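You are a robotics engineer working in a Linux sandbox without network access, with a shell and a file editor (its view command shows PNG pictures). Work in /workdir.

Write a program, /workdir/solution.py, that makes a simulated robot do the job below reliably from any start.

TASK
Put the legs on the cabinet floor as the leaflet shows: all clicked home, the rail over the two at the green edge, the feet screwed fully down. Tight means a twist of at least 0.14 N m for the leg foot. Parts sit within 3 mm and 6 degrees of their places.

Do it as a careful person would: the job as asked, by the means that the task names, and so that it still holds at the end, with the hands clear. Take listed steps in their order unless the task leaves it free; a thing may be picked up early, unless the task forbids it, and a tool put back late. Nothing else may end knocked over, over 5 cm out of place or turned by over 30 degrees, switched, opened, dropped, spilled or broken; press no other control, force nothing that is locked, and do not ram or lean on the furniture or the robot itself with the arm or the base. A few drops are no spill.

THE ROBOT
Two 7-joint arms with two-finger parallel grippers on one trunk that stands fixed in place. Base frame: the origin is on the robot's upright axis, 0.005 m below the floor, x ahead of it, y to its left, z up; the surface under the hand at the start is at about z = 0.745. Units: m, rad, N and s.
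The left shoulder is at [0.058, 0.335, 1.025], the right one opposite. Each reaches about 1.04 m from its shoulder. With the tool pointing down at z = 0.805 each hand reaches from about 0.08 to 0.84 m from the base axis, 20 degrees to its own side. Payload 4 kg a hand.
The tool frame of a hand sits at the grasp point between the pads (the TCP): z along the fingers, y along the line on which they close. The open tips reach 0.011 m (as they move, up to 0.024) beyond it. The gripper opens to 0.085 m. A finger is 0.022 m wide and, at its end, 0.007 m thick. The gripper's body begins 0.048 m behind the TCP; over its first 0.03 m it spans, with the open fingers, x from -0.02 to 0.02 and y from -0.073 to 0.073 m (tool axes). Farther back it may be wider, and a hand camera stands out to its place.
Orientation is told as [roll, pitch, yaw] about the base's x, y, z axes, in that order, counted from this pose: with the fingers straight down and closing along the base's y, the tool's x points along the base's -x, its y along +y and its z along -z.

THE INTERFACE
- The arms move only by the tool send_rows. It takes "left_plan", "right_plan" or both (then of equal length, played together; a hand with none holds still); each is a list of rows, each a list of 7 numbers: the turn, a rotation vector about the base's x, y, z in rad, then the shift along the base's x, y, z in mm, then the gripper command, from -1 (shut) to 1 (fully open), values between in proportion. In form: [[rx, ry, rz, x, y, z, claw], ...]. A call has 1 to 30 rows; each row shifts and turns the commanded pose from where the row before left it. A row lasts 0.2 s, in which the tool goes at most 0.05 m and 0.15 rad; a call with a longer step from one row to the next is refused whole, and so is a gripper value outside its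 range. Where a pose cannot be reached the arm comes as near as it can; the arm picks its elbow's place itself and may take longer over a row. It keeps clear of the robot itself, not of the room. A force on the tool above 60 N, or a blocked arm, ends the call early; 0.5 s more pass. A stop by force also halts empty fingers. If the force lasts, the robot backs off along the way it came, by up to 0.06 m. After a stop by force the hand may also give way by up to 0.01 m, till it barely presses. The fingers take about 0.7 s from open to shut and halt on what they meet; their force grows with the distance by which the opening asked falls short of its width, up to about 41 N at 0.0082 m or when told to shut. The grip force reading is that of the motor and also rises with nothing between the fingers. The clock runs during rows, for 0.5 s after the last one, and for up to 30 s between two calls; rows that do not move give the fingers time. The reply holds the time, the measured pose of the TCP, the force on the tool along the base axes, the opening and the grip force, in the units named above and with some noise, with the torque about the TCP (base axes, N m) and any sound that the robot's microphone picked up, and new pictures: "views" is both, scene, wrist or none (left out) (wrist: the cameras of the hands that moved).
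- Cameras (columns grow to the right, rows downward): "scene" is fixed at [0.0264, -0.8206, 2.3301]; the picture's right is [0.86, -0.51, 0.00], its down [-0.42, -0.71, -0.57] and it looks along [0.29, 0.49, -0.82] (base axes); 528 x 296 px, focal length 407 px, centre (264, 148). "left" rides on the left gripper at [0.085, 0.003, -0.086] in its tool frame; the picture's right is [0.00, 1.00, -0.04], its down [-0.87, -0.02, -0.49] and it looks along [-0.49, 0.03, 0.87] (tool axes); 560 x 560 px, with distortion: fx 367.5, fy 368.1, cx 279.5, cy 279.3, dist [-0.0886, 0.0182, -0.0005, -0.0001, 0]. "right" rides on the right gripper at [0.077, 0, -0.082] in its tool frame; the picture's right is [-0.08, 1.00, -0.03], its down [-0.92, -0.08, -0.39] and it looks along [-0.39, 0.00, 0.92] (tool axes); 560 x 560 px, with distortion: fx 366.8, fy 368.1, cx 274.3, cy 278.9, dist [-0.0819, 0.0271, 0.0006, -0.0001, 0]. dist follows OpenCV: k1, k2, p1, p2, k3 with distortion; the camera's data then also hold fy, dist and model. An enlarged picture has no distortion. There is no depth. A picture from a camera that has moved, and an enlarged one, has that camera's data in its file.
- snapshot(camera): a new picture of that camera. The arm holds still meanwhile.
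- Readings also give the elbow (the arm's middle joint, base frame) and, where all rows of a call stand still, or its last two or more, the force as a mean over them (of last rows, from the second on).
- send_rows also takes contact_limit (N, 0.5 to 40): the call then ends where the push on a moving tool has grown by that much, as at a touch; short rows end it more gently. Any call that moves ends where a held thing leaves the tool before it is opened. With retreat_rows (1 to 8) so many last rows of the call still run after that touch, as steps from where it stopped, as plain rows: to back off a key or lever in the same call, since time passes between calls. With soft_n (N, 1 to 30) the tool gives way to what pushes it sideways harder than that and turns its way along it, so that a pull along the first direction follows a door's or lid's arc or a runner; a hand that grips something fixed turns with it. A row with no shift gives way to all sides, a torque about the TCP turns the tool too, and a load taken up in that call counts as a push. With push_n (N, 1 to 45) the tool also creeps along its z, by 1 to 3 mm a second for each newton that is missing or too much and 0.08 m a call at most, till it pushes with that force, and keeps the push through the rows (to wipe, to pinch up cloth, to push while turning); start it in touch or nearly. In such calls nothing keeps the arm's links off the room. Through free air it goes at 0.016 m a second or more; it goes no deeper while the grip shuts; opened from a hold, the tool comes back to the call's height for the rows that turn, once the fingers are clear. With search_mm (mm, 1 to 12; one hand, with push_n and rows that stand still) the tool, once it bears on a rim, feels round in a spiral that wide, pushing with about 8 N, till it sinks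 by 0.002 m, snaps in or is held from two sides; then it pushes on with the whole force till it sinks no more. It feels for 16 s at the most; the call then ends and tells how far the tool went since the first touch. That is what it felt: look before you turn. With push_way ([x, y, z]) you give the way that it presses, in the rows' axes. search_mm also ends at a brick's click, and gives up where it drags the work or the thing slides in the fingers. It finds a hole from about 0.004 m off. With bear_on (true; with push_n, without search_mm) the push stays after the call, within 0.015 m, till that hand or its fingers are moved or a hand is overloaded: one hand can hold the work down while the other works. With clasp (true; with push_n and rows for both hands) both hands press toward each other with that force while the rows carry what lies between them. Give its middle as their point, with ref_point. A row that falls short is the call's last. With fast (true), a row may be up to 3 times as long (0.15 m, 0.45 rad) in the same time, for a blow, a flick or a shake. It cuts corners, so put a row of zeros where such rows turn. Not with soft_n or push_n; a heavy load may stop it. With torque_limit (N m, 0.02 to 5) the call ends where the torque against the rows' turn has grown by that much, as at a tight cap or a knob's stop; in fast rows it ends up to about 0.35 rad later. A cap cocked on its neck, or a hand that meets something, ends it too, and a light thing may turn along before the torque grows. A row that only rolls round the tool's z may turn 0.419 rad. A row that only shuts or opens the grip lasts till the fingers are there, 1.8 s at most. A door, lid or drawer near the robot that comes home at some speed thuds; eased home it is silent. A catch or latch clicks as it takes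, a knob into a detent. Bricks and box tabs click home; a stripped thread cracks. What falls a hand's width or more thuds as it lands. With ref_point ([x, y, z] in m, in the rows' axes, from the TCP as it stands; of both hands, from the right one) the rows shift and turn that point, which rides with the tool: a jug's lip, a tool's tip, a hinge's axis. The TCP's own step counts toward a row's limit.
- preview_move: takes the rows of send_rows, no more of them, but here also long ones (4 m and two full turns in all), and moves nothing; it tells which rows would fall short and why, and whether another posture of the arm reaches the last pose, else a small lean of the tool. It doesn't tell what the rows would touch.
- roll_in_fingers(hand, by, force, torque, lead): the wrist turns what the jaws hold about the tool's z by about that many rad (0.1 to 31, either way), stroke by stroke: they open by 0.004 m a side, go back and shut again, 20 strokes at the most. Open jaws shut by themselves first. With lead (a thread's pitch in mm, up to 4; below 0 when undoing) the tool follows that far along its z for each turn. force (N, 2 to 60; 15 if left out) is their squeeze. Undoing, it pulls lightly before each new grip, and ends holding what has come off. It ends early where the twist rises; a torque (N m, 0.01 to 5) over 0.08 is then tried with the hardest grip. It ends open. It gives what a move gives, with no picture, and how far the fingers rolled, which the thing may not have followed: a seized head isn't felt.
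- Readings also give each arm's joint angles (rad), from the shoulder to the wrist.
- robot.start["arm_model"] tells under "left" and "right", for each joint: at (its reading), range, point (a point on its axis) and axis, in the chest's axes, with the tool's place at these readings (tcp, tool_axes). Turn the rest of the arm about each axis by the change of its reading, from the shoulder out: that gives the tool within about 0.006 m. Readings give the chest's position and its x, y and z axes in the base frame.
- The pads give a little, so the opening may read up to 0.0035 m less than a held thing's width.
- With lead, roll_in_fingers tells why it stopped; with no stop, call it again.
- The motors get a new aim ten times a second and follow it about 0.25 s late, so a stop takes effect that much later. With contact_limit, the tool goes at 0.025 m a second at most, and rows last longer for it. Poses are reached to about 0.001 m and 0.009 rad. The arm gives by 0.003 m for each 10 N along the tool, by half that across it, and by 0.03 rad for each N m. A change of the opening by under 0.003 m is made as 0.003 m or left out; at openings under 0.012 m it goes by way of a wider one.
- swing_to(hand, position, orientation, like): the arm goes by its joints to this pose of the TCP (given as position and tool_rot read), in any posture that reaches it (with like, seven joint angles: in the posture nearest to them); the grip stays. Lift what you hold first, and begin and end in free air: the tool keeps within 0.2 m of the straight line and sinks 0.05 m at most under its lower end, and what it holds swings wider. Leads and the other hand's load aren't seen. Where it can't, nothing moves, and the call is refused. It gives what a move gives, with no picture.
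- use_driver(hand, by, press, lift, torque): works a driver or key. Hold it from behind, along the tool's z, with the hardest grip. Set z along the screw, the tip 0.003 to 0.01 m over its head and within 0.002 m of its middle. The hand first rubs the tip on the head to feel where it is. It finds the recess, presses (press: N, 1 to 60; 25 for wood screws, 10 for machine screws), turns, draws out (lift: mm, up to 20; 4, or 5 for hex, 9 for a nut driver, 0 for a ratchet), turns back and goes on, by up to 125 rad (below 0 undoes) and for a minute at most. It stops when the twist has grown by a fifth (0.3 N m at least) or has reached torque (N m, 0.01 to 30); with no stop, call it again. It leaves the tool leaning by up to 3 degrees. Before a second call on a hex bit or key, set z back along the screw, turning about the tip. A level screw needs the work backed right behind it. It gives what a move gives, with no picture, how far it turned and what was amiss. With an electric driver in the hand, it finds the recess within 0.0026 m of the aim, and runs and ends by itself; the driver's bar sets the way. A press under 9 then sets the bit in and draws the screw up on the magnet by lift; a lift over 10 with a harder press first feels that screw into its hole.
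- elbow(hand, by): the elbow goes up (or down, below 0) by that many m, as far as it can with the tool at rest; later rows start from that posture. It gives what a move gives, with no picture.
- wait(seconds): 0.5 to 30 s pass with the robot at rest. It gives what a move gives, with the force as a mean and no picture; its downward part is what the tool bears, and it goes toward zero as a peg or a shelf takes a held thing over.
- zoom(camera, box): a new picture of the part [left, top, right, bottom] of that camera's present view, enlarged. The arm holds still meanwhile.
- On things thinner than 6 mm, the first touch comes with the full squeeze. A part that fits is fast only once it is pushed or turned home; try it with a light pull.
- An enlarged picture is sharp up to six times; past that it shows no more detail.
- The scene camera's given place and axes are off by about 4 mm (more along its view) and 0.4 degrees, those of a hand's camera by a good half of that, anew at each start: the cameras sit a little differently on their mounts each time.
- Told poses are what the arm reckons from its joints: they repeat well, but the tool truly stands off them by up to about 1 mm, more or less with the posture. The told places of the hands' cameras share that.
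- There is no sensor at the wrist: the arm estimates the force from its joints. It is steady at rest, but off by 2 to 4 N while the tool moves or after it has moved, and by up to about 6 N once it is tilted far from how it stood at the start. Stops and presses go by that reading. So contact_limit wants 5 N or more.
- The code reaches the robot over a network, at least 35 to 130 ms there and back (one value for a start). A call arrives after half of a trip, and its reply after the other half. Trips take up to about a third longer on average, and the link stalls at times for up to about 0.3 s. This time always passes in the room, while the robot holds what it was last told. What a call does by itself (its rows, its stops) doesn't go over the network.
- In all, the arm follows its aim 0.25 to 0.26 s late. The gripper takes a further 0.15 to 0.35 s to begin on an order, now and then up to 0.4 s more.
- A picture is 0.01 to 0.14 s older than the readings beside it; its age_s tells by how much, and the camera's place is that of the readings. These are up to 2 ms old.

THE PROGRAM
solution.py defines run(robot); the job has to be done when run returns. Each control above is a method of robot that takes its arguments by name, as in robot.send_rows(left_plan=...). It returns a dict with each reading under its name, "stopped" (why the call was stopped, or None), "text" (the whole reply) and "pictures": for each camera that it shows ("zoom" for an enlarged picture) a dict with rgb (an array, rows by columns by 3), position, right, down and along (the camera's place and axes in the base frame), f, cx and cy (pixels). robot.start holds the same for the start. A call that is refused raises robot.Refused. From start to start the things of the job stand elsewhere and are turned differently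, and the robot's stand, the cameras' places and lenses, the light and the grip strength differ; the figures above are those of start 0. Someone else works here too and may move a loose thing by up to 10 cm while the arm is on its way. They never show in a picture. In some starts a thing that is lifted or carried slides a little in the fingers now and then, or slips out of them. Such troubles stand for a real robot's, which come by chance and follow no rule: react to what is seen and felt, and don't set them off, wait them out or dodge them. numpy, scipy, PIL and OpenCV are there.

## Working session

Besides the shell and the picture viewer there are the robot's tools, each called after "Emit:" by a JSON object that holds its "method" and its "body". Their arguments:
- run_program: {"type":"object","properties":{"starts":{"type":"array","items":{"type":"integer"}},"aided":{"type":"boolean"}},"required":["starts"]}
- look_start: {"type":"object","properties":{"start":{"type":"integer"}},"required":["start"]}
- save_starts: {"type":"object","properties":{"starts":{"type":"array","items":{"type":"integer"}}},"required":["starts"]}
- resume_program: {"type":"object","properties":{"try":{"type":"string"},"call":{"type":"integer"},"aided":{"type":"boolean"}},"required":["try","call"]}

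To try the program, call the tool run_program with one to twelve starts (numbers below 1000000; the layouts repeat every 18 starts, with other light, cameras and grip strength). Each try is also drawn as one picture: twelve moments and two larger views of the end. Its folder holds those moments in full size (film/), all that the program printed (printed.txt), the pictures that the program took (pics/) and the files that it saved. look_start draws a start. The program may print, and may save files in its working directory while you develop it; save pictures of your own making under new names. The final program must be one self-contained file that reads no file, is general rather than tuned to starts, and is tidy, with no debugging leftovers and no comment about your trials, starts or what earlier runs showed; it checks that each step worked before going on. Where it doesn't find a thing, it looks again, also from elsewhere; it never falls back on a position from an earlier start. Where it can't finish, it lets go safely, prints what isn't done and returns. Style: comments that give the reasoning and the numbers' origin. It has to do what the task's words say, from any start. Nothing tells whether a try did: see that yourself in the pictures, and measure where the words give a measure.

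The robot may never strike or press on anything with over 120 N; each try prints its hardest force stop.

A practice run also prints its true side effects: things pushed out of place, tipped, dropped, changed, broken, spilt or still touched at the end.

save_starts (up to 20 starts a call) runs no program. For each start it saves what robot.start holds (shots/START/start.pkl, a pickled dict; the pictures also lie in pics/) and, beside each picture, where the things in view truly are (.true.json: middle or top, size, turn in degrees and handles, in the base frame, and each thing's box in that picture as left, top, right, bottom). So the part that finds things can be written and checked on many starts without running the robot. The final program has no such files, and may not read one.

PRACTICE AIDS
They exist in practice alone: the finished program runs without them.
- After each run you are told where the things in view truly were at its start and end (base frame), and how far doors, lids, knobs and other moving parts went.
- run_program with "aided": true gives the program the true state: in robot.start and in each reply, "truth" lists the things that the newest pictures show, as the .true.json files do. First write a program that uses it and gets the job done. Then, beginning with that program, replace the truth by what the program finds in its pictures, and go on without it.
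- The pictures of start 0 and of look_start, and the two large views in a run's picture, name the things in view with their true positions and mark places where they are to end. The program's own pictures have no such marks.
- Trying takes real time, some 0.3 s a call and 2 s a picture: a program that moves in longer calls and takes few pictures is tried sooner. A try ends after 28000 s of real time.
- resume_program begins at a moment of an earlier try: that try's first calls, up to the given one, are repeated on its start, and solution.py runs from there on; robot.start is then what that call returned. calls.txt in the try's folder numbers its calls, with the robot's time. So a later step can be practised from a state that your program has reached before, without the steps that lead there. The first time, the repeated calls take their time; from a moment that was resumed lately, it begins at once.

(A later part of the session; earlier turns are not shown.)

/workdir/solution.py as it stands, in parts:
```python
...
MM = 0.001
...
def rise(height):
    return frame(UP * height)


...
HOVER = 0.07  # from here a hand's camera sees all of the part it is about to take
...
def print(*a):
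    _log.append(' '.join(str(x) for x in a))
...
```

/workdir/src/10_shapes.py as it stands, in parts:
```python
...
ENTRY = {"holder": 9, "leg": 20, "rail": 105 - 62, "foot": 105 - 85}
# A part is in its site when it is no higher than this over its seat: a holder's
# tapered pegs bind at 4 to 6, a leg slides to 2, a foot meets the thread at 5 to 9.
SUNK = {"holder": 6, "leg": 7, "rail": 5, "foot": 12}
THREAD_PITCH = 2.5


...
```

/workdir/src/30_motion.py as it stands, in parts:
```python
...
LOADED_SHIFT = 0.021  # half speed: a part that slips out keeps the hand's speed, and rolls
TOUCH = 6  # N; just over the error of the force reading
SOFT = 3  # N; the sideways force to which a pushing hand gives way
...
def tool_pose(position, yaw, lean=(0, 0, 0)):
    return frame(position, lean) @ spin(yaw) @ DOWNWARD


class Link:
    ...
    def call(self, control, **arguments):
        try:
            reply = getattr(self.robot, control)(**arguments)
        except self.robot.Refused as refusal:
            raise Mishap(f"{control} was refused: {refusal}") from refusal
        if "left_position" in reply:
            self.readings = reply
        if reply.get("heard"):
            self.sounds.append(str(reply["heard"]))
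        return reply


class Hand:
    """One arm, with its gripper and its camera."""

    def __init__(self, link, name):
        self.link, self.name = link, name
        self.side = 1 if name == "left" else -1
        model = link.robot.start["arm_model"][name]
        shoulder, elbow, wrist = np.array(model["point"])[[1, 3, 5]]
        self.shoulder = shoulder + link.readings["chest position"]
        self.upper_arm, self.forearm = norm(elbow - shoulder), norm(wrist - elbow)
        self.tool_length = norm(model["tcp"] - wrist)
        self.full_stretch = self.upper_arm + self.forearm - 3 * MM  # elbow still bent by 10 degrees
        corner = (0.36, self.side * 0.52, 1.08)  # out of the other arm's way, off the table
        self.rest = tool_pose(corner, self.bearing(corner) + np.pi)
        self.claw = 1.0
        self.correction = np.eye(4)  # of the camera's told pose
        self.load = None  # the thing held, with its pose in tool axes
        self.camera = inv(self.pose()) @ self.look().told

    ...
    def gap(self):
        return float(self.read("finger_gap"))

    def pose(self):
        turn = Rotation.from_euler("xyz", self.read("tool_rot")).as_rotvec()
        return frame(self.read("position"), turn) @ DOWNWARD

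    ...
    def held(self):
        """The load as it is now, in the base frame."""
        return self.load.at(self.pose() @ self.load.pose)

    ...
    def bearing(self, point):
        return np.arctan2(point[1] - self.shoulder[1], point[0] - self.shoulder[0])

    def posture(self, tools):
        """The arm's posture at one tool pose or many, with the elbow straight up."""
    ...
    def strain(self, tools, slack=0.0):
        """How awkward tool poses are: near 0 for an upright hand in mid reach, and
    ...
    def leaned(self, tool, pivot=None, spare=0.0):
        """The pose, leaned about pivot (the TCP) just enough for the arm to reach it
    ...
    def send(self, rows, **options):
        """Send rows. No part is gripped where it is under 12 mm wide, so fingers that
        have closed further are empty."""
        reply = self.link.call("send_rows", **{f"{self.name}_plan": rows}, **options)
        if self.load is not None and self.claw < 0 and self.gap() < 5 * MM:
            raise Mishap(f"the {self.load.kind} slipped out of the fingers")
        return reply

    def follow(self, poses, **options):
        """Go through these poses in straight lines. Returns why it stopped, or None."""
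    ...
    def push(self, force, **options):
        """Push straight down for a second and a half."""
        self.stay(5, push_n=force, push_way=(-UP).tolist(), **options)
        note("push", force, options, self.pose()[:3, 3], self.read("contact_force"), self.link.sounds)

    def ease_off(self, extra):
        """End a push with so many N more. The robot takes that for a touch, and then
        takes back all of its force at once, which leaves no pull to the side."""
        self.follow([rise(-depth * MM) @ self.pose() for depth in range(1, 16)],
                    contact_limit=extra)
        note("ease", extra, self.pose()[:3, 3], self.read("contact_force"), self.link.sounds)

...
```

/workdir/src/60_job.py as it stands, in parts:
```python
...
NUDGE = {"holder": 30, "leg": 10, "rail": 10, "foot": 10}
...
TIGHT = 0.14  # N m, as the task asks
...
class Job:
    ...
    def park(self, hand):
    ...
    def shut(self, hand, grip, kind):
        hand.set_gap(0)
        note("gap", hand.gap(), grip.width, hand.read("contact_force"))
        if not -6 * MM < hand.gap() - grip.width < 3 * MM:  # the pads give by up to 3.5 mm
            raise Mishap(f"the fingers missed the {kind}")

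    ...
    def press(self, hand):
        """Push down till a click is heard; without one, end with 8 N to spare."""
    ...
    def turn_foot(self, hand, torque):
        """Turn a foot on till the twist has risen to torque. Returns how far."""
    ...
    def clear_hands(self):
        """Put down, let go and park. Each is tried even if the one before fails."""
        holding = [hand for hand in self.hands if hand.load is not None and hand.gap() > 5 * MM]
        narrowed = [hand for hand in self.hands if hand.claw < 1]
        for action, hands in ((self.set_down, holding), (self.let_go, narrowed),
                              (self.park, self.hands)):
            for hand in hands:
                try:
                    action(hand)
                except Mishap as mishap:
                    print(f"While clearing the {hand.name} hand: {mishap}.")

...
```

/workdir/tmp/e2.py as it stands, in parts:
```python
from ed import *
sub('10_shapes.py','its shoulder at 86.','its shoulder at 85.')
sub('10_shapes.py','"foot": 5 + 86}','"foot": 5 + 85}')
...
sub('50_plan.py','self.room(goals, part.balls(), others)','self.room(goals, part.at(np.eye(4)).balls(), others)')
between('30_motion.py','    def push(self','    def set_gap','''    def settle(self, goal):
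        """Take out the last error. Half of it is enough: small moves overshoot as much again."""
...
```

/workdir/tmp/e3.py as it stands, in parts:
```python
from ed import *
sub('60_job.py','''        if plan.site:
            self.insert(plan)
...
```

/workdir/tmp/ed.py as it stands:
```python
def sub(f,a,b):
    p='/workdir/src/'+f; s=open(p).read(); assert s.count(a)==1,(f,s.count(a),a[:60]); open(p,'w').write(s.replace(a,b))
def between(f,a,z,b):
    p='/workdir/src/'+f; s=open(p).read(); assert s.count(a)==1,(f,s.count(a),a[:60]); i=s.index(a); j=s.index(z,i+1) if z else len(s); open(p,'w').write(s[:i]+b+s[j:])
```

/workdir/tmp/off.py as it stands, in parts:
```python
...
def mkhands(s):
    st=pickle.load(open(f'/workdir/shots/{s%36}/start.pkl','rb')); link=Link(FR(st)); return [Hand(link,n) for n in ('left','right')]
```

View /workdir/tmp/a.png

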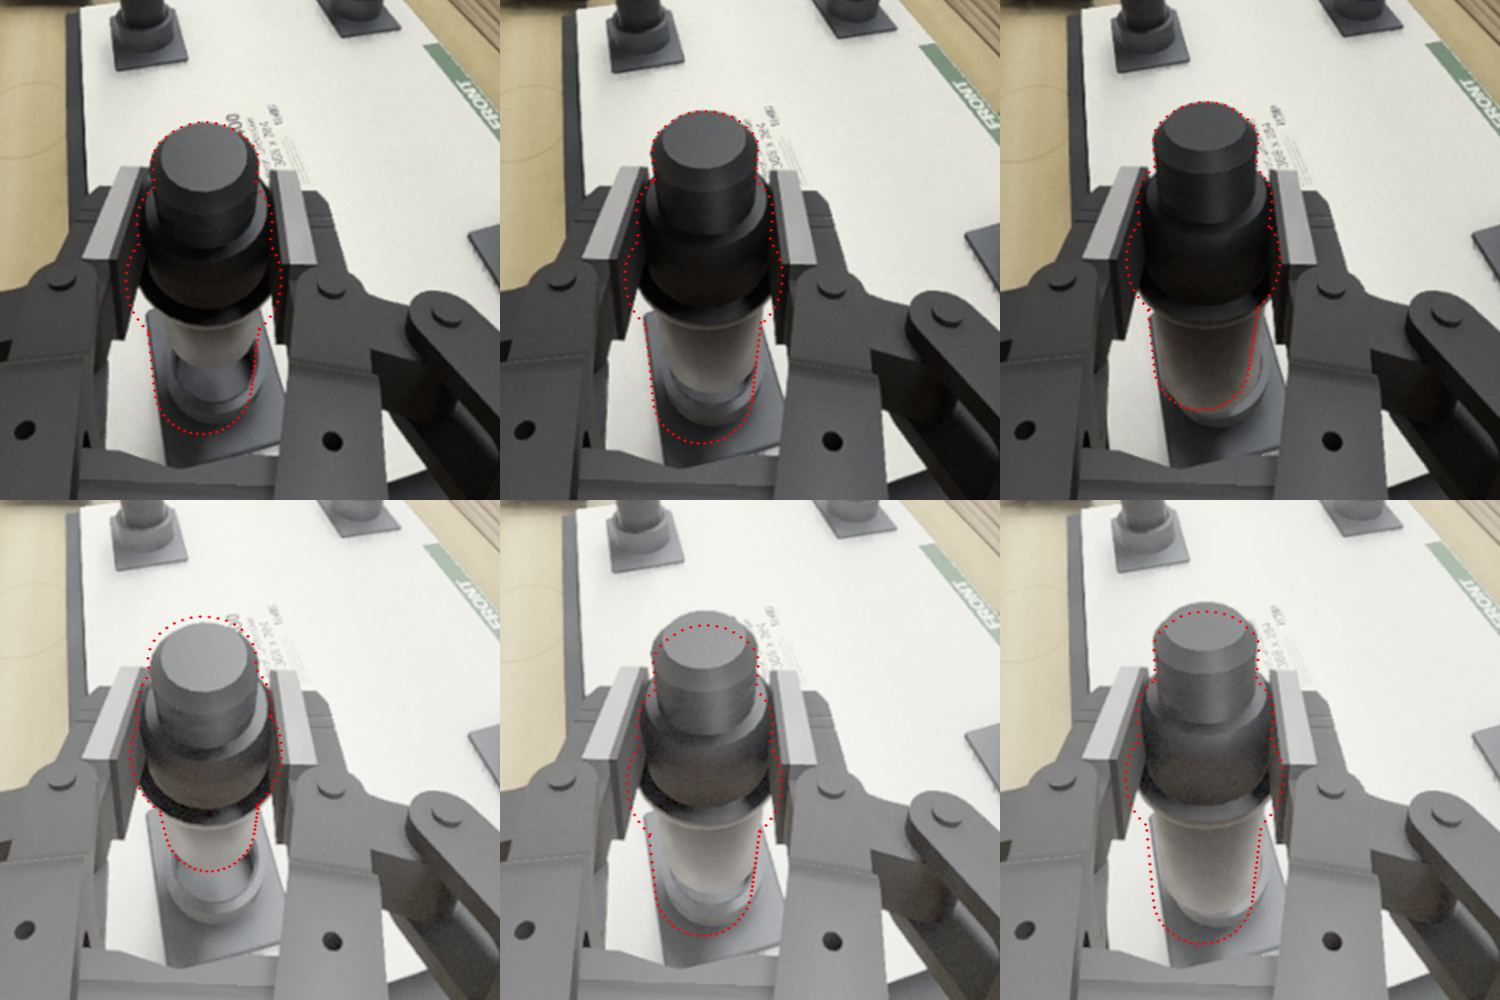

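```bash
cd /workdir/tmp && cat > e.py <<'E'
from ed import *
f='30_motion.py'
sub(f,'''        if self.load is not None and self.claw < 0 and self.gap() < 5 * MM:
''','''        if "left the tool" in (reply["stopped"] or ""):
            self.link.call("wait", seconds=1)  # for the fingers to finish closing
        if self.load is not None and self.claw < 0 and self.gap() < EMPTY_GAP:
''')
sub(f,'''        """Send rows. No part is gripped where it is under 12 mm wide, so fingers that
        have closed further are empty."""
''','''        """Send rows, and check that the load is still there."""
''')
sub(f,'''TOUCH = 6 ''','''EMPTY_GAP = 5 * MM  # well under the narrowest grip, which is on the rail's 14 mm rib
TOUCH = 6 ''')
sub(f,'''        self.rest = tool_pose(corner, self.bearing(corner) + np.pi)
''','''        self.rest = tool_pose(corner, -self.side * np.pi / 2)  # its camera faces the work
''')
sub('60_job.py','''        holding = [hand for hand in self.hands if hand.load is not None and hand.gap() > 5 * MM]''','''        holding = [hand for hand in self.hands if hand.load is not None and hand.gap() > EMPTY_GAP]''')
between('10_shapes.py','# A part is in its site when','THREAD_PITCH','''# A part is in its site when it is no higher than this over its seat: a holder's
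# tapered pegs bind at 4 to 6, a leg slides to 2, the rail is past the legs'
# shoulders at 23, and a foot meets the thread at 5 to 9.
SUNK = {"holder": 6, "leg": 7, "rail": 10, "foot": 12}
''')
E
python3 e.py && cd .. && python3 build.py final && python3 tmp/lint.py; cd tmp; (python3 t6.py 0 1 2 3 4 5 6 7 8 > o1.txt 2>&1 & python3 t6.py 9 10 11 12 14 15 16 17 > o2.txt 2>&1; wait); cat o1.txt o2.txt | grep -c FAIL; cat o1.txt o2.txt | awk '{printf "%s:%d ",$1,NF-2}'; python3 -c "
from off import *
for h in mkhands(0): print(np.round(h.posture(h.rest)[:4],2),h.strain(h.rest))"; cd ..; sed -n '/^# -* the job/,$p' solution.py
```

```text
1857 lines
never used run
unknown set()
long []
0
0:14 1:14 2:14 3:13 4:14 5:14 6:15 7:14 8:15 9:15 10:15 11:13 12:15 14:13 15:14 16:14 17:14 [ 0.51  0.    1.4  -1.02] 0.14297792168368006
[0.51 0.   1.4  1.02] 0.14315414524997408
# ---------------------------------------------------------------- the job

TABLE_MIDDLE = np.array([0.56, 0.0, 0.76])  # where to look first: mid reach, on the table
HIGH = 0.97  # a hand at this height passes over all but the leaflet
# N; enough to start a part into its site, too little to shift it in the fingers.
NUDGE = {"holder": 30, "leg": 10, "rail": 10, "foot": 10}
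PUSH = 45  # N; the most that a push fit takes
TIGHT = 0.14  # N m, as the task asks
# When to give up: the job has some 25 steps if nothing goes wrong.
MOST_STEPS, MOST_MISHAPS, MOST_IN_A_ROW = 150, 30, 8


class Job:
    """The steps of the work, their checks, and the way back from a mishap."""

    def __init__(self, robot):
        self.link = Link(robot)
        self.hands = [Hand(self.link, name) for name in ("left", "right")]
        self.bench = self.planner = None
        self.proven = set()  # sites that have passed the last check

    # Moving about

    def park(self, hand):
        if apart(hand.pose(), hand.rest) > 0.01:
            way = self.planner and self.planner.way(hand, hand.pose(), hand.rest, hand.gap())
            if way:
                hand.follow(way)
            elif hand.pose()[2, 3] < HIGH:
                hand.follow(hand.route(hand.pose(), hand.rest, HIGH, False)[0], contact_limit=15)
            hand.swing(hand.rest)

    def take_turn(self, hand):
        """Only one hand is over the table at a time."""
        for other in self.hands:
            if other is not hand:
                self.park(other)

    def travel(self, hand, goal):
        self.take_turn(hand)
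        way = self.planner.way(hand, hand.pose(), goal, hand.gap(), hand.load)
        if way is None and hand.load is None:
            self.park(hand)
            way = self.planner.way(hand, hand.pose(), goal, hand.gap())
        if way is None:
            raise Mishap(f"the {hand.name} hand finds no clear way")
        hand.move(*way)

    def look_from(self, hand, tool):
        self.take_turn(hand)
        hand.move(*itertools.chain(*hand.route(hand.pose(), tool, HIGH, False)))
        return hand.look()

    # Looking round

    def panel_views(self, hand, middle):
        """Views of the panel from five sides: (distance, turn, outward lean)."""
        outward = unit((middle - hand.shoulder) * (1, 1, 0))
        return [self.look_from(hand, hand.viewpoint(middle, distance, turn, outward * lean))
                for distance, turn, lean in ((0.38, -2.4, 0), (0.38, -1.2, 0.4), (0.33, 0, 0),
                                             (0.38, 1.2, -0.4), (0.38, 2.4, 0))]

    def side_views(self, hand, middle, offset):
        """Six overlapping views of the table on a hand's side of the panel."""
        targets = [np.array([x + offset, middle[1] + hand.side * (y - abs(offset)), middle[2]])
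                   for x, y in ((0.45, 0.3), (0.65, 0.3), (0.85, 0.3),
                                (0.85, 0.52), (0.65, 0.52), (0.45, 0.52))]
        return [self.look_from(hand, hand.viewpoint(target, 0.41)) for target in targets]

    def first_sight(self):
        """Look about till the panel's holes show. Returns its rough pose and scale."""
        hand = self.hands[0]
        for x, y in ((0, 0), (0, 0.17), (0, -0.17), (0.12, 0), (-0.1, 0), (0, 0.34), (0, -0.3)):
            view = self.look_from(hand, hand.viewpoint(TABLE_MIDDLE + (x, y, 0), 0.45))
            found = match_hole_pattern(view, TABLE_MIDDLE[2])
            if found:
                return found
        raise Mishap("the panel is not to be seen")

    def feel_height(self, hand, point):
        """The height at which the shut fingertips touch the panel at a point. Cameras
        that point down can't tell their own offset along the tool from this height."""
        tool = tool_pose(point + UP * tip_reach(0), hand.bearing(point) + np.pi)
        self.take_turn(hand)
        hand.set_gap(0)
        hand.move(*itertools.chain(*hand.route(hand.pose(), rise(0.012) @ tool, HIGH, False)))
        touched = hand.follow([rise(z) @ tool for z in np.arange(0.011, -0.012, -MM)],
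                              contact_limit=TOUCH)
        height = hand.pose()[2, 3] - tip_reach(0)
        hand.move(hand.leaned(rise(0.15) @ tool, spare=0.015))
        hand.set_gap(FULL_GAP)
        if not touched:
            raise Mishap("the panel is not where it was seen")
        return height

    def get_bearings(self):
        """Calibrate on the panel, then survey the table."""
        for hand in self.hands:
            self.park(hand)
        panel, scale = self.first_sight()
        views, close_views = [], []
        for hand in self.hands:
            views += self.panel_views(hand, panel[:3, 3])
            panel, scale, _ = calibrate(views, panel, scale, height_doubt=1)
            # A second distance tells the kit's scale from the camera's offset along its view.
            close_views += [self.look_from(hand, hand.viewpoint(site, 0.21))
                            for site in apply(panel, HOLES.reshape(4, 4, 3).mean(1) * scale)]
        panel[2, 3] = np.mean([self.feel_height(hand, panel[:3, 3]) for hand in self.hands[::-1]])
        panel, scale, corrections = calibrate(views + close_views, panel, scale, 0.1 * MM)
        for hand in self.hands:
            hand.correction = corrections[hand.name]
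        for view in views:
            view.correct(corrections[view.hand_name])
        self.bench = Bench(panel, scale, views)
        self.planner = Planner(self.bench, self.hands)
        self.survey(views)

    def survey(self, panel_views=(), attempt=0):
        """Find everything anew; each further attempt looks from a little elsewhere."""
        bench, views = self.bench, list(panel_views)
        for hand in self.hands:
            if not panel_views:
                views += self.panel_views(hand, bench.panel.pose[:3, 3])
            views += self.side_views(hand, bench.panel.pose[:3, 3], (0, 0.05, -0.05)[attempt % 3])
        if not panel_views:
            bench.find_panel(views)
        bench.find_leaflet(views)
        bench.find_placed(views)
        bench.find_parts(views)

    # Taking and leaving

    def reach(self, hand, tool, grip, kind):
        """Bring the fingers from before a part to its two sides."""
        hand.set_gap(grip.opening)
        way = [hand.leaned(tool @ rise(-back), tool[:3, 3])
               for back in (HOVER - 0.01, 0.03, 0)]
        hand.follow(way, contact_limit=TOUCH + 3)
        if apart(hand.pose(), tool) > 4 * MM:
            raise Mishap(f"the fingers met something on their way to the {kind}")
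        hand.settle(way[-1])

    def shut(self, hand, grip, kind):
        hand.set_gap(0)
        if not -6 * MM < hand.gap() - grip.width < 3 * MM:  # the pads give by up to 3.5 mm
            raise Mishap(f"the fingers missed the {kind}")

    def let_go(self, hand):
        """Open the fingers, draw them back, and open them fully."""
        hand.load = None
        hand.set_gap(hand.gap() + 2 * EASY.play)
        tool = hand.pose()
        hand.follow([hand.leaned(tool @ rise(-back), tool[:3, 3])
                     for back in (0.01, 0.03, HOVER)])
        hand.set_gap(FULL_GAP)

    def look_at_load(self, hand, view):
        """See how the part sits in the fingers. Most likely as it did before; else it
        has slid down or turned between the pads, but stays centred between them."""
        tool, held = hand.pose(), hand.held()
        pads = tool @ rise(tip_reach(hand.gap()) - EASY.depth)
        firm = [0.7 * MM, 0.7 * MM, 0.5 * MM, 0.3 * DEG, 0.3 * DEG, 1 * DEG]
        slid = [3 * MM, 0.7 * MM, 3 * MM, 1 * DEG, 5 * DEG, 3 * DEG]
        slides = [0 * UP] + [way * far * MM for far in (6, 12, 18) for way in (-UP, tool[:3, 2])]
        guesses = [(held.at(frame(slide) @ pads @ pitch(turn * DEG) @ inv(pads) @ held.pose), slid)
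                   for slide in slides for turn in (0, -7, 7, -14, 14)]
        share, seen = best_fit([view], [(held, firm)] + guesses, pads, margin=0.1)
        if share < FOUND:
            raise Mishap(f"the {held.kind} does not sit right in the fingers")
        hand.load = seen.at(inv(tool) @ seen.pose)

    def aim(self, hand, goal):
        """The tool pose that brings the load to a goal; a round part may be at any turn."""
        held = hand.held().pose
        if goal.kind in ROUND:
            motion = (frame(goal.pose[:3, 3], shortest_turn(held[:3, 2], goal.pose[:3, 2]))
                      @ frame(-held[:3, 3]))
        else:
            motion = goal.pose @ inv(held)
        return motion @ hand.pose()

    def lower(self, hand, goal, entry):
        """Lower the load from over its goal till it rests."""
        tool = self.aim(hand, goal)
        first, *rest = (hand.leaned(rise(lift) @ tool, goal.pose[:3, 3] + UP * lift)
                        for lift in np.linspace(entry + 6 * MM, -4 * MM, 4))
        hand.move(rise(0.015) @ first, first)
        hand.settle(first)
        hand.follow(rest, contact_limit=TOUCH)

    def set_down(self, hand):
        """After a mishap: put the load on a free spot, else on what is under it."""
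        held = hand.held()
        grip = self.planner.grip(ZONES[held.kind][0])._replace(pose=inv(hand.load.pose))
        plans = self.planner.resting_plans([Plan(0, hand, held, grip, hand.pose())], SNUG)
        plan = next(filter(self.planner.can_carry, sorted(plans, key=cost_of)), None)
        if plan:
            self.travel(hand, self.planner.before_goal(plan))
        hand.follow([rise(self.bench.table - hand.held().lowest()) @ hand.pose()],
                    contact_limit=TOUCH)

    # The steps

    def bring(self, plan):
        """Bring a part to its site, or a step nearer to it."""
        hand, part, kind, bench = plan.hand, plan.part, plan.part.kind, self.bench
        self.travel(hand, self.planner.before_part(plan))
        motion = bench.look_again(hand.look(), part)
        part.pose = motion @ part.pose
        if apart(motion @ plan.start, plan.start) > 5 * MM or norm(rotvec_of(motion)) > 5 * DEG:
            return  # it has moved, so the plan is made again
        self.reach(hand, motion @ plan.start, plan.grip, kind)
        self.shut(hand, plan.grip, kind)
        hand.load = part.at(inv(hand.pose()) @ motion @ plan.start @ inv(plan.grip.pose))
        bench.loose.remove(part)
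        self.link.sounds.clear()
        self.travel(hand, self.planner.before_goal(plan))
        if plan.site:
            self.insert(plan)
        else:
            self.look_at_load(hand, hand.look())
            self.lower(hand, plan.goal, 5 * MM)
            self.let_go(hand)
            bench.loose.append(plan.goal)
            if kind != "leg" and plan.goal.tilt() > DEG:  # it may have tipped on
                self.survey()

    def enter(self, plan):
        """One try at putting the load into its site. Returns whether it went in."""
        hand, kind, bench = plan.hand, plan.part.kind, self.bench
        entry = ENTRY[kind] * bench.scale * MM
        view = hand.look()
        self.look_at_load(hand, view)
        bench.track_panel([view.without([hand.held()])])
        goal = bench.seat(kind, plan.site)
        goal.pose = goal.pose @ spin(np.pi * (goal.pose[:3, 0] @ plan.goal.pose[:3, 0] < 0))

        def is_in():
            return hand.held().pose[2, 3] - goal.pose[2, 3] < SUNK[kind] * bench.scale * MM

        self.lower(hand, goal, entry)
        if not is_in():  # on a chamfer, it slides in by itself
            hand.push(NUDGE[kind], soft_n=SOFT)
            hand.ease_off(1)
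        if not is_in():  # on the rim, it has to be felt in
            hand.push(NUDGE[kind], search_mm=5)
            hand.ease_off(1)
        if is_in():
            return True
        hand.move(hand.leaned(rise(0.02) @ hand.pose()), self.planner.before_goal(plan))
        return False

    def insert(self, plan):
        """Put the load into its site, and press it home if the grip is fit for that."""
        hand, kind = plan.hand, plan.part.kind
        if not any(self.enter(plan) for _ in range(3)):
            raise Mishap(f"the {kind} does not go into its place")
        self.bench.placed.add((kind, plan.site))
        if kind in ("holder", "leg") and abs(plan.grip.slant) < MOST_SLANT["holder"]:
            self.press(hand)
            self.leave(hand, kind, plan.site)
        else:
            self.let_go(hand)

    def press(self, hand):
        """Push down till a click is heard; without one, end with 8 N to spare."""
        for _ in range(3):
            hand.push(PUSH, soft_n=SOFT)
            if any("snap" in sound or "click" in sound for sound in self.link.sounds):
                hand.ease_off(1)
                return
        hand.ease_off(8)

    def turn_foot(self, hand, torque):
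        """Turn a foot on till the twist has risen to torque. Returns how far."""
        rolled = 0
        for _ in range(3):  # a call makes 2.5 turns, and the thread has under 4
            reply = self.link.call("roll_in_fingers", hand=hand.name, by=31, torque=torque,
                                   lead=THREAD_PITCH * self.bench.scale)
            rolled += reply["fingers rolled"]
            if "torque asked" in (reply["stopped"] or ""):
                return rolled
        raise Mishap("the foot has not come tight")

    def screw(self, hand, lift):
        """Screw down a foot that stands lift over its seat, and try it once more. The
        twist is read to 0.07 N m; much more than that over TIGHT turns the panel along."""
        lead = THREAD_PITCH * self.bench.scale
        rolled = self.turn_foot(hand, TIGHT + 0.08)
        if lift - rolled / (2 * np.pi) * lead * MM > 4 * MM:
            self.link.call("roll_in_fingers", hand=hand.name, by=-rolled - 2 * np.pi, lead=-lead,
                           torque=2 * TIGHT)
            raise Mishap("the foot was cocked on its thread")
        if self.turn_foot(hand, TIGHT + 0.04) > 0.3:
            raise Mishap("the foot was not tight yet")

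    def leave(self, hand, kind, site):
        """Let go of a part that felt or sounded fast, and look whether it is down."""
        self.let_go(hand)
        hand.follow([hand.leaned(hand.pose() @ frame((0.03, 0, 0)), spare=0.01)])
        lift = self.bench.look_at_site(hand.look(), kind, site)[2]
        if lift > 3.5 * MM:
            raise Mishap(f"the {kind} stands {lift / MM:.0f} mm over its seat")
        self.bench.fast.add((kind, site))

    def touch_top(self, plan, part):
        """Set the shut fingertips on a part's top, from over it."""
        hand, tool = plan.hand, plan.start.copy()
        tool[:3, 3] = np.append(part.middle()[:2], part.highest() + tip_reach(0))
        hand.set_gap(0)
        hand.follow([hand.leaned(rise(z) @ tool) for z in (0.03, 0.01, -0.006)],
                    contact_limit=TOUCH)

    def leave_top(self, hand, kind, site):
        """Take the fingertips off a part's top, whose height tells whether it is home."""
        lift = hand.pose()[2, 3] - tip_reach(0) - self.bench.seat(kind, site).highest()
        self.let_go(hand)
        if abs(lift) > 2.5 * MM:
            raise Mishap(f"the {kind} stands {lift / MM:.0f} mm off its height")
        self.bench.fast.add((kind, site))

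    def finish(self, kind, site):
        """Make a part fast that sits at its site, from straight above: a hand that
        leans by 2 degrees as it turns a foot levers the holder out."""
        seat = self.bench.seat(kind, site)
        plan = self.planner.top_grip(seat)
        hand = plan.hand
        self.travel(hand, self.planner.before_part(plan))
        if kind == "rail":  # it only has to rest on the legs' collars
            self.touch_top(plan, seat)
            self.leave_top(hand, kind, site)
            return
        shift = self.bench.look_at_site(hand.look(), kind, site)
        shift += self.bench.seat(kind, site).middle() - seat.middle()
        self.reach(hand, frame(shift) @ plan.start, plan.grip, kind)
        if kind == "foot":
            self.screw(hand, shift[2])
        else:
            self.link.sounds.clear()
            self.shut(hand, plan.grip, kind)
            self.press(hand)
        self.leave(hand, kind, site)

    def prove(self, site):
        """Press on a finished leg's foot, which sets all under it home again should
        the later work have stirred it, and feel whether its height is right."""
        plan = self.planner.top_grip(self.bench.seat("foot", site))
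        hand = plan.hand
        self.travel(hand, self.planner.before_part(plan))
        self.bench.fast.remove(("foot", site))
        shift = self.bench.look_at_site(hand.look(), "foot", site)
        foot = self.bench.seat("foot", site)
        self.touch_top(plan, foot.at(frame(shift * (1, 1, 0)) @ foot.pose))
        self.link.sounds.clear()
        self.press(hand)
        self.leave_top(hand, "foot", site)
        self.proven.add(site)

    # The course of the work

    def undone(self):
        steps = [(kind, site) for kind in ORDER for site in PLACES[kind]
                 if self.bench is None or (kind, site) not in self.bench.fast]
        return steps + [("last check", site) for site in SITES if site not in self.proven]

    def step(self):
        kind, site = self.undone()[0]
        waiting = self.bench.placed - self.bench.fast
        if waiting:
            self.finish(*min(waiting))
        elif kind in ORDER:
            self.bring(self.planner.next_plan(kind))
        else:
            self.prove(site)

    def clear_hands(self):
        """Put down, let go and park. Each is tried even if the one before fails."""
        holding = [hand for hand in self.hands if hand.load is not None and hand.gap() > EMPTY_GAP]
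        narrowed = [hand for hand in self.hands if hand.claw < 1]
        for action, hands in ((self.set_down, holding), (self.let_go, narrowed),
                              (self.park, self.hands)):
            for hand in hands:
                try:
                    action(hand)
                except Mishap as mishap:
                    print(f"While clearing the {hand.name} hand: {mishap}.")

    def work(self):
        mishaps, in_a_row, upset = 0, 0, False
        for _ in range(MOST_STEPS):
            left = len(self.undone())
            if not left or mishaps >= MOST_MISHAPS or in_a_row >= MOST_IN_A_ROW:
                break
            try:
                if upset:
                    self.clear_hands()
                if self.bench is None:
                    self.get_bearings()
                elif upset:
                    self.survey(attempt=in_a_row - 1)
                upset = False
                self.planner.whim = 0.5 * max(in_a_row - 1, 0)
                self.step()
            except (Mishap, ValueError, cv2.error) as mishap:  # the last two: a fit broke down
                print(f"Looking again, because {mishap}.")
                mishaps, in_a_row, upset = mishaps + 1, in_a_row + 1, True
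            if len(self.undone()) < left:
                in_a_row = 0
        self.clear_hands()


def run(robot):
    job = Job(robot)
    job.work()
    for kind, (x, y) in job.undone():
        print(f"Not done: the {kind} at ({x}, {y}) mm from the panel's middle.")
    if not job.undone():
        print("All parts are home and the feet are tight.")
```

```bash
cd /workdir/tmp && cat > e.py <<'E'
from ed import *
f='60_job.py'
sub('30_motion.py','''            self.sounds.append(str(reply["heard"]))
        return reply
''','''            self.sounds.append(str(reply["heard"]))
        return reply

    def heard_click(self):
        return any("snap" in sound or "click" in sound for sound in self.sounds)
''')
sub(f,'''            if any("snap" in sound or "click" in sound for sound in self.link.sounds):''','''            if self.link.heard_click():''')
sub(f,'''            return hand.held().pose[2, 3] - goal.pose[2, 3] < SUNK[kind] * bench.scale * MM
''','''            lift = hand.held().pose[2, 3] - goal.pose[2, 3]
            return lift < SUNK[kind] * bench.scale * MM or self.link.heard_click()
''')
sub(f,'''            self.shut(hand, plan.grip, kind)
            self.press(hand)
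''','''            self.shut(hand, plan.grip, kind)
            if shift[2] > (SUNK[kind] + 2) * MM:  # it may stand on the rim
                hand.push(NUDGE[kind], search_mm=5)
                hand.ease_off(1)
            self.press(hand)
''')
sub(f,'''        way = [hand.leaned(tool @ rise(-back), tool[:3, 3])
               for back in (HOVER - 0.01, 0.03, 0)]''','''        way = [hand.leaned(tool @ rise(-back), tool[:3, 3]) for back in (HOVER - 0.01, 0.03, 0)]''')
sub(f,'''        hand.follow([hand.leaned(tool @ rise(-back), tool[:3, 3])
                     for back in (0.01, 0.03, HOVER)])''','''        hand.follow([hand.leaned(tool @ rise(-back), tool[:3, 3]) for back in (0.01, 0.03, HOVER)])''')
sub(f,'''        """Let go of a part that felt or sounded fast, and look whether it is down."""''','''        """Let go of a part that felt or sounded fast, and look from 3 cm aside whether
        it is down. A picture is a coarse gauge of height; the last check is by touch."""''')
sub(f,'''        if abs(lift) > 2.5 * MM:
''','''        if abs(lift) > 2.5 * MM:  # just inside the task's 3 mm
''')
sub(f,'''        if lift - rolled / (2 * np.pi) * lead * MM > 4 * MM:
''','''        if lift - rolled / (2 * np.pi) * lead * MM > 4 * MM:  # tight, with too few turns made
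''')
sub(f,'''        if self.turn_foot(hand, TIGHT + 0.04) > 0.3:
''','''        if self.turn_foot(hand, TIGHT + 0.04) > 0.3:  # rad; far more than arm and pads give
''')
sub(f,'''        firm = [0.7''','''        # How far it may be off, along and about the tool's axes.
        firm = [0.7''')
sub(f,'''    def park(self, hand):
''','''    def park(self, hand):
        """By a planned way if there is one, else straight up and over."""
''')
sub(f,'rolled += reply["fingers rolled"]','rolled += reply.get("fingers rolled", 0)')
E
python3 e.py && cd .. && python3 build.py final && python3 tmp/lint.py && grep -n -i -e 'note' -e 'open(' -e 'truth' -e pickle -e 'trial' -e 'debug' solution.py; md5sum solution.py; cp solution.py tmp/final_v1.py
```

```text
1865 lines
never used run
unknown set()
long []
74dd5244ce42b221358f790a7c744a66  solution.py
```

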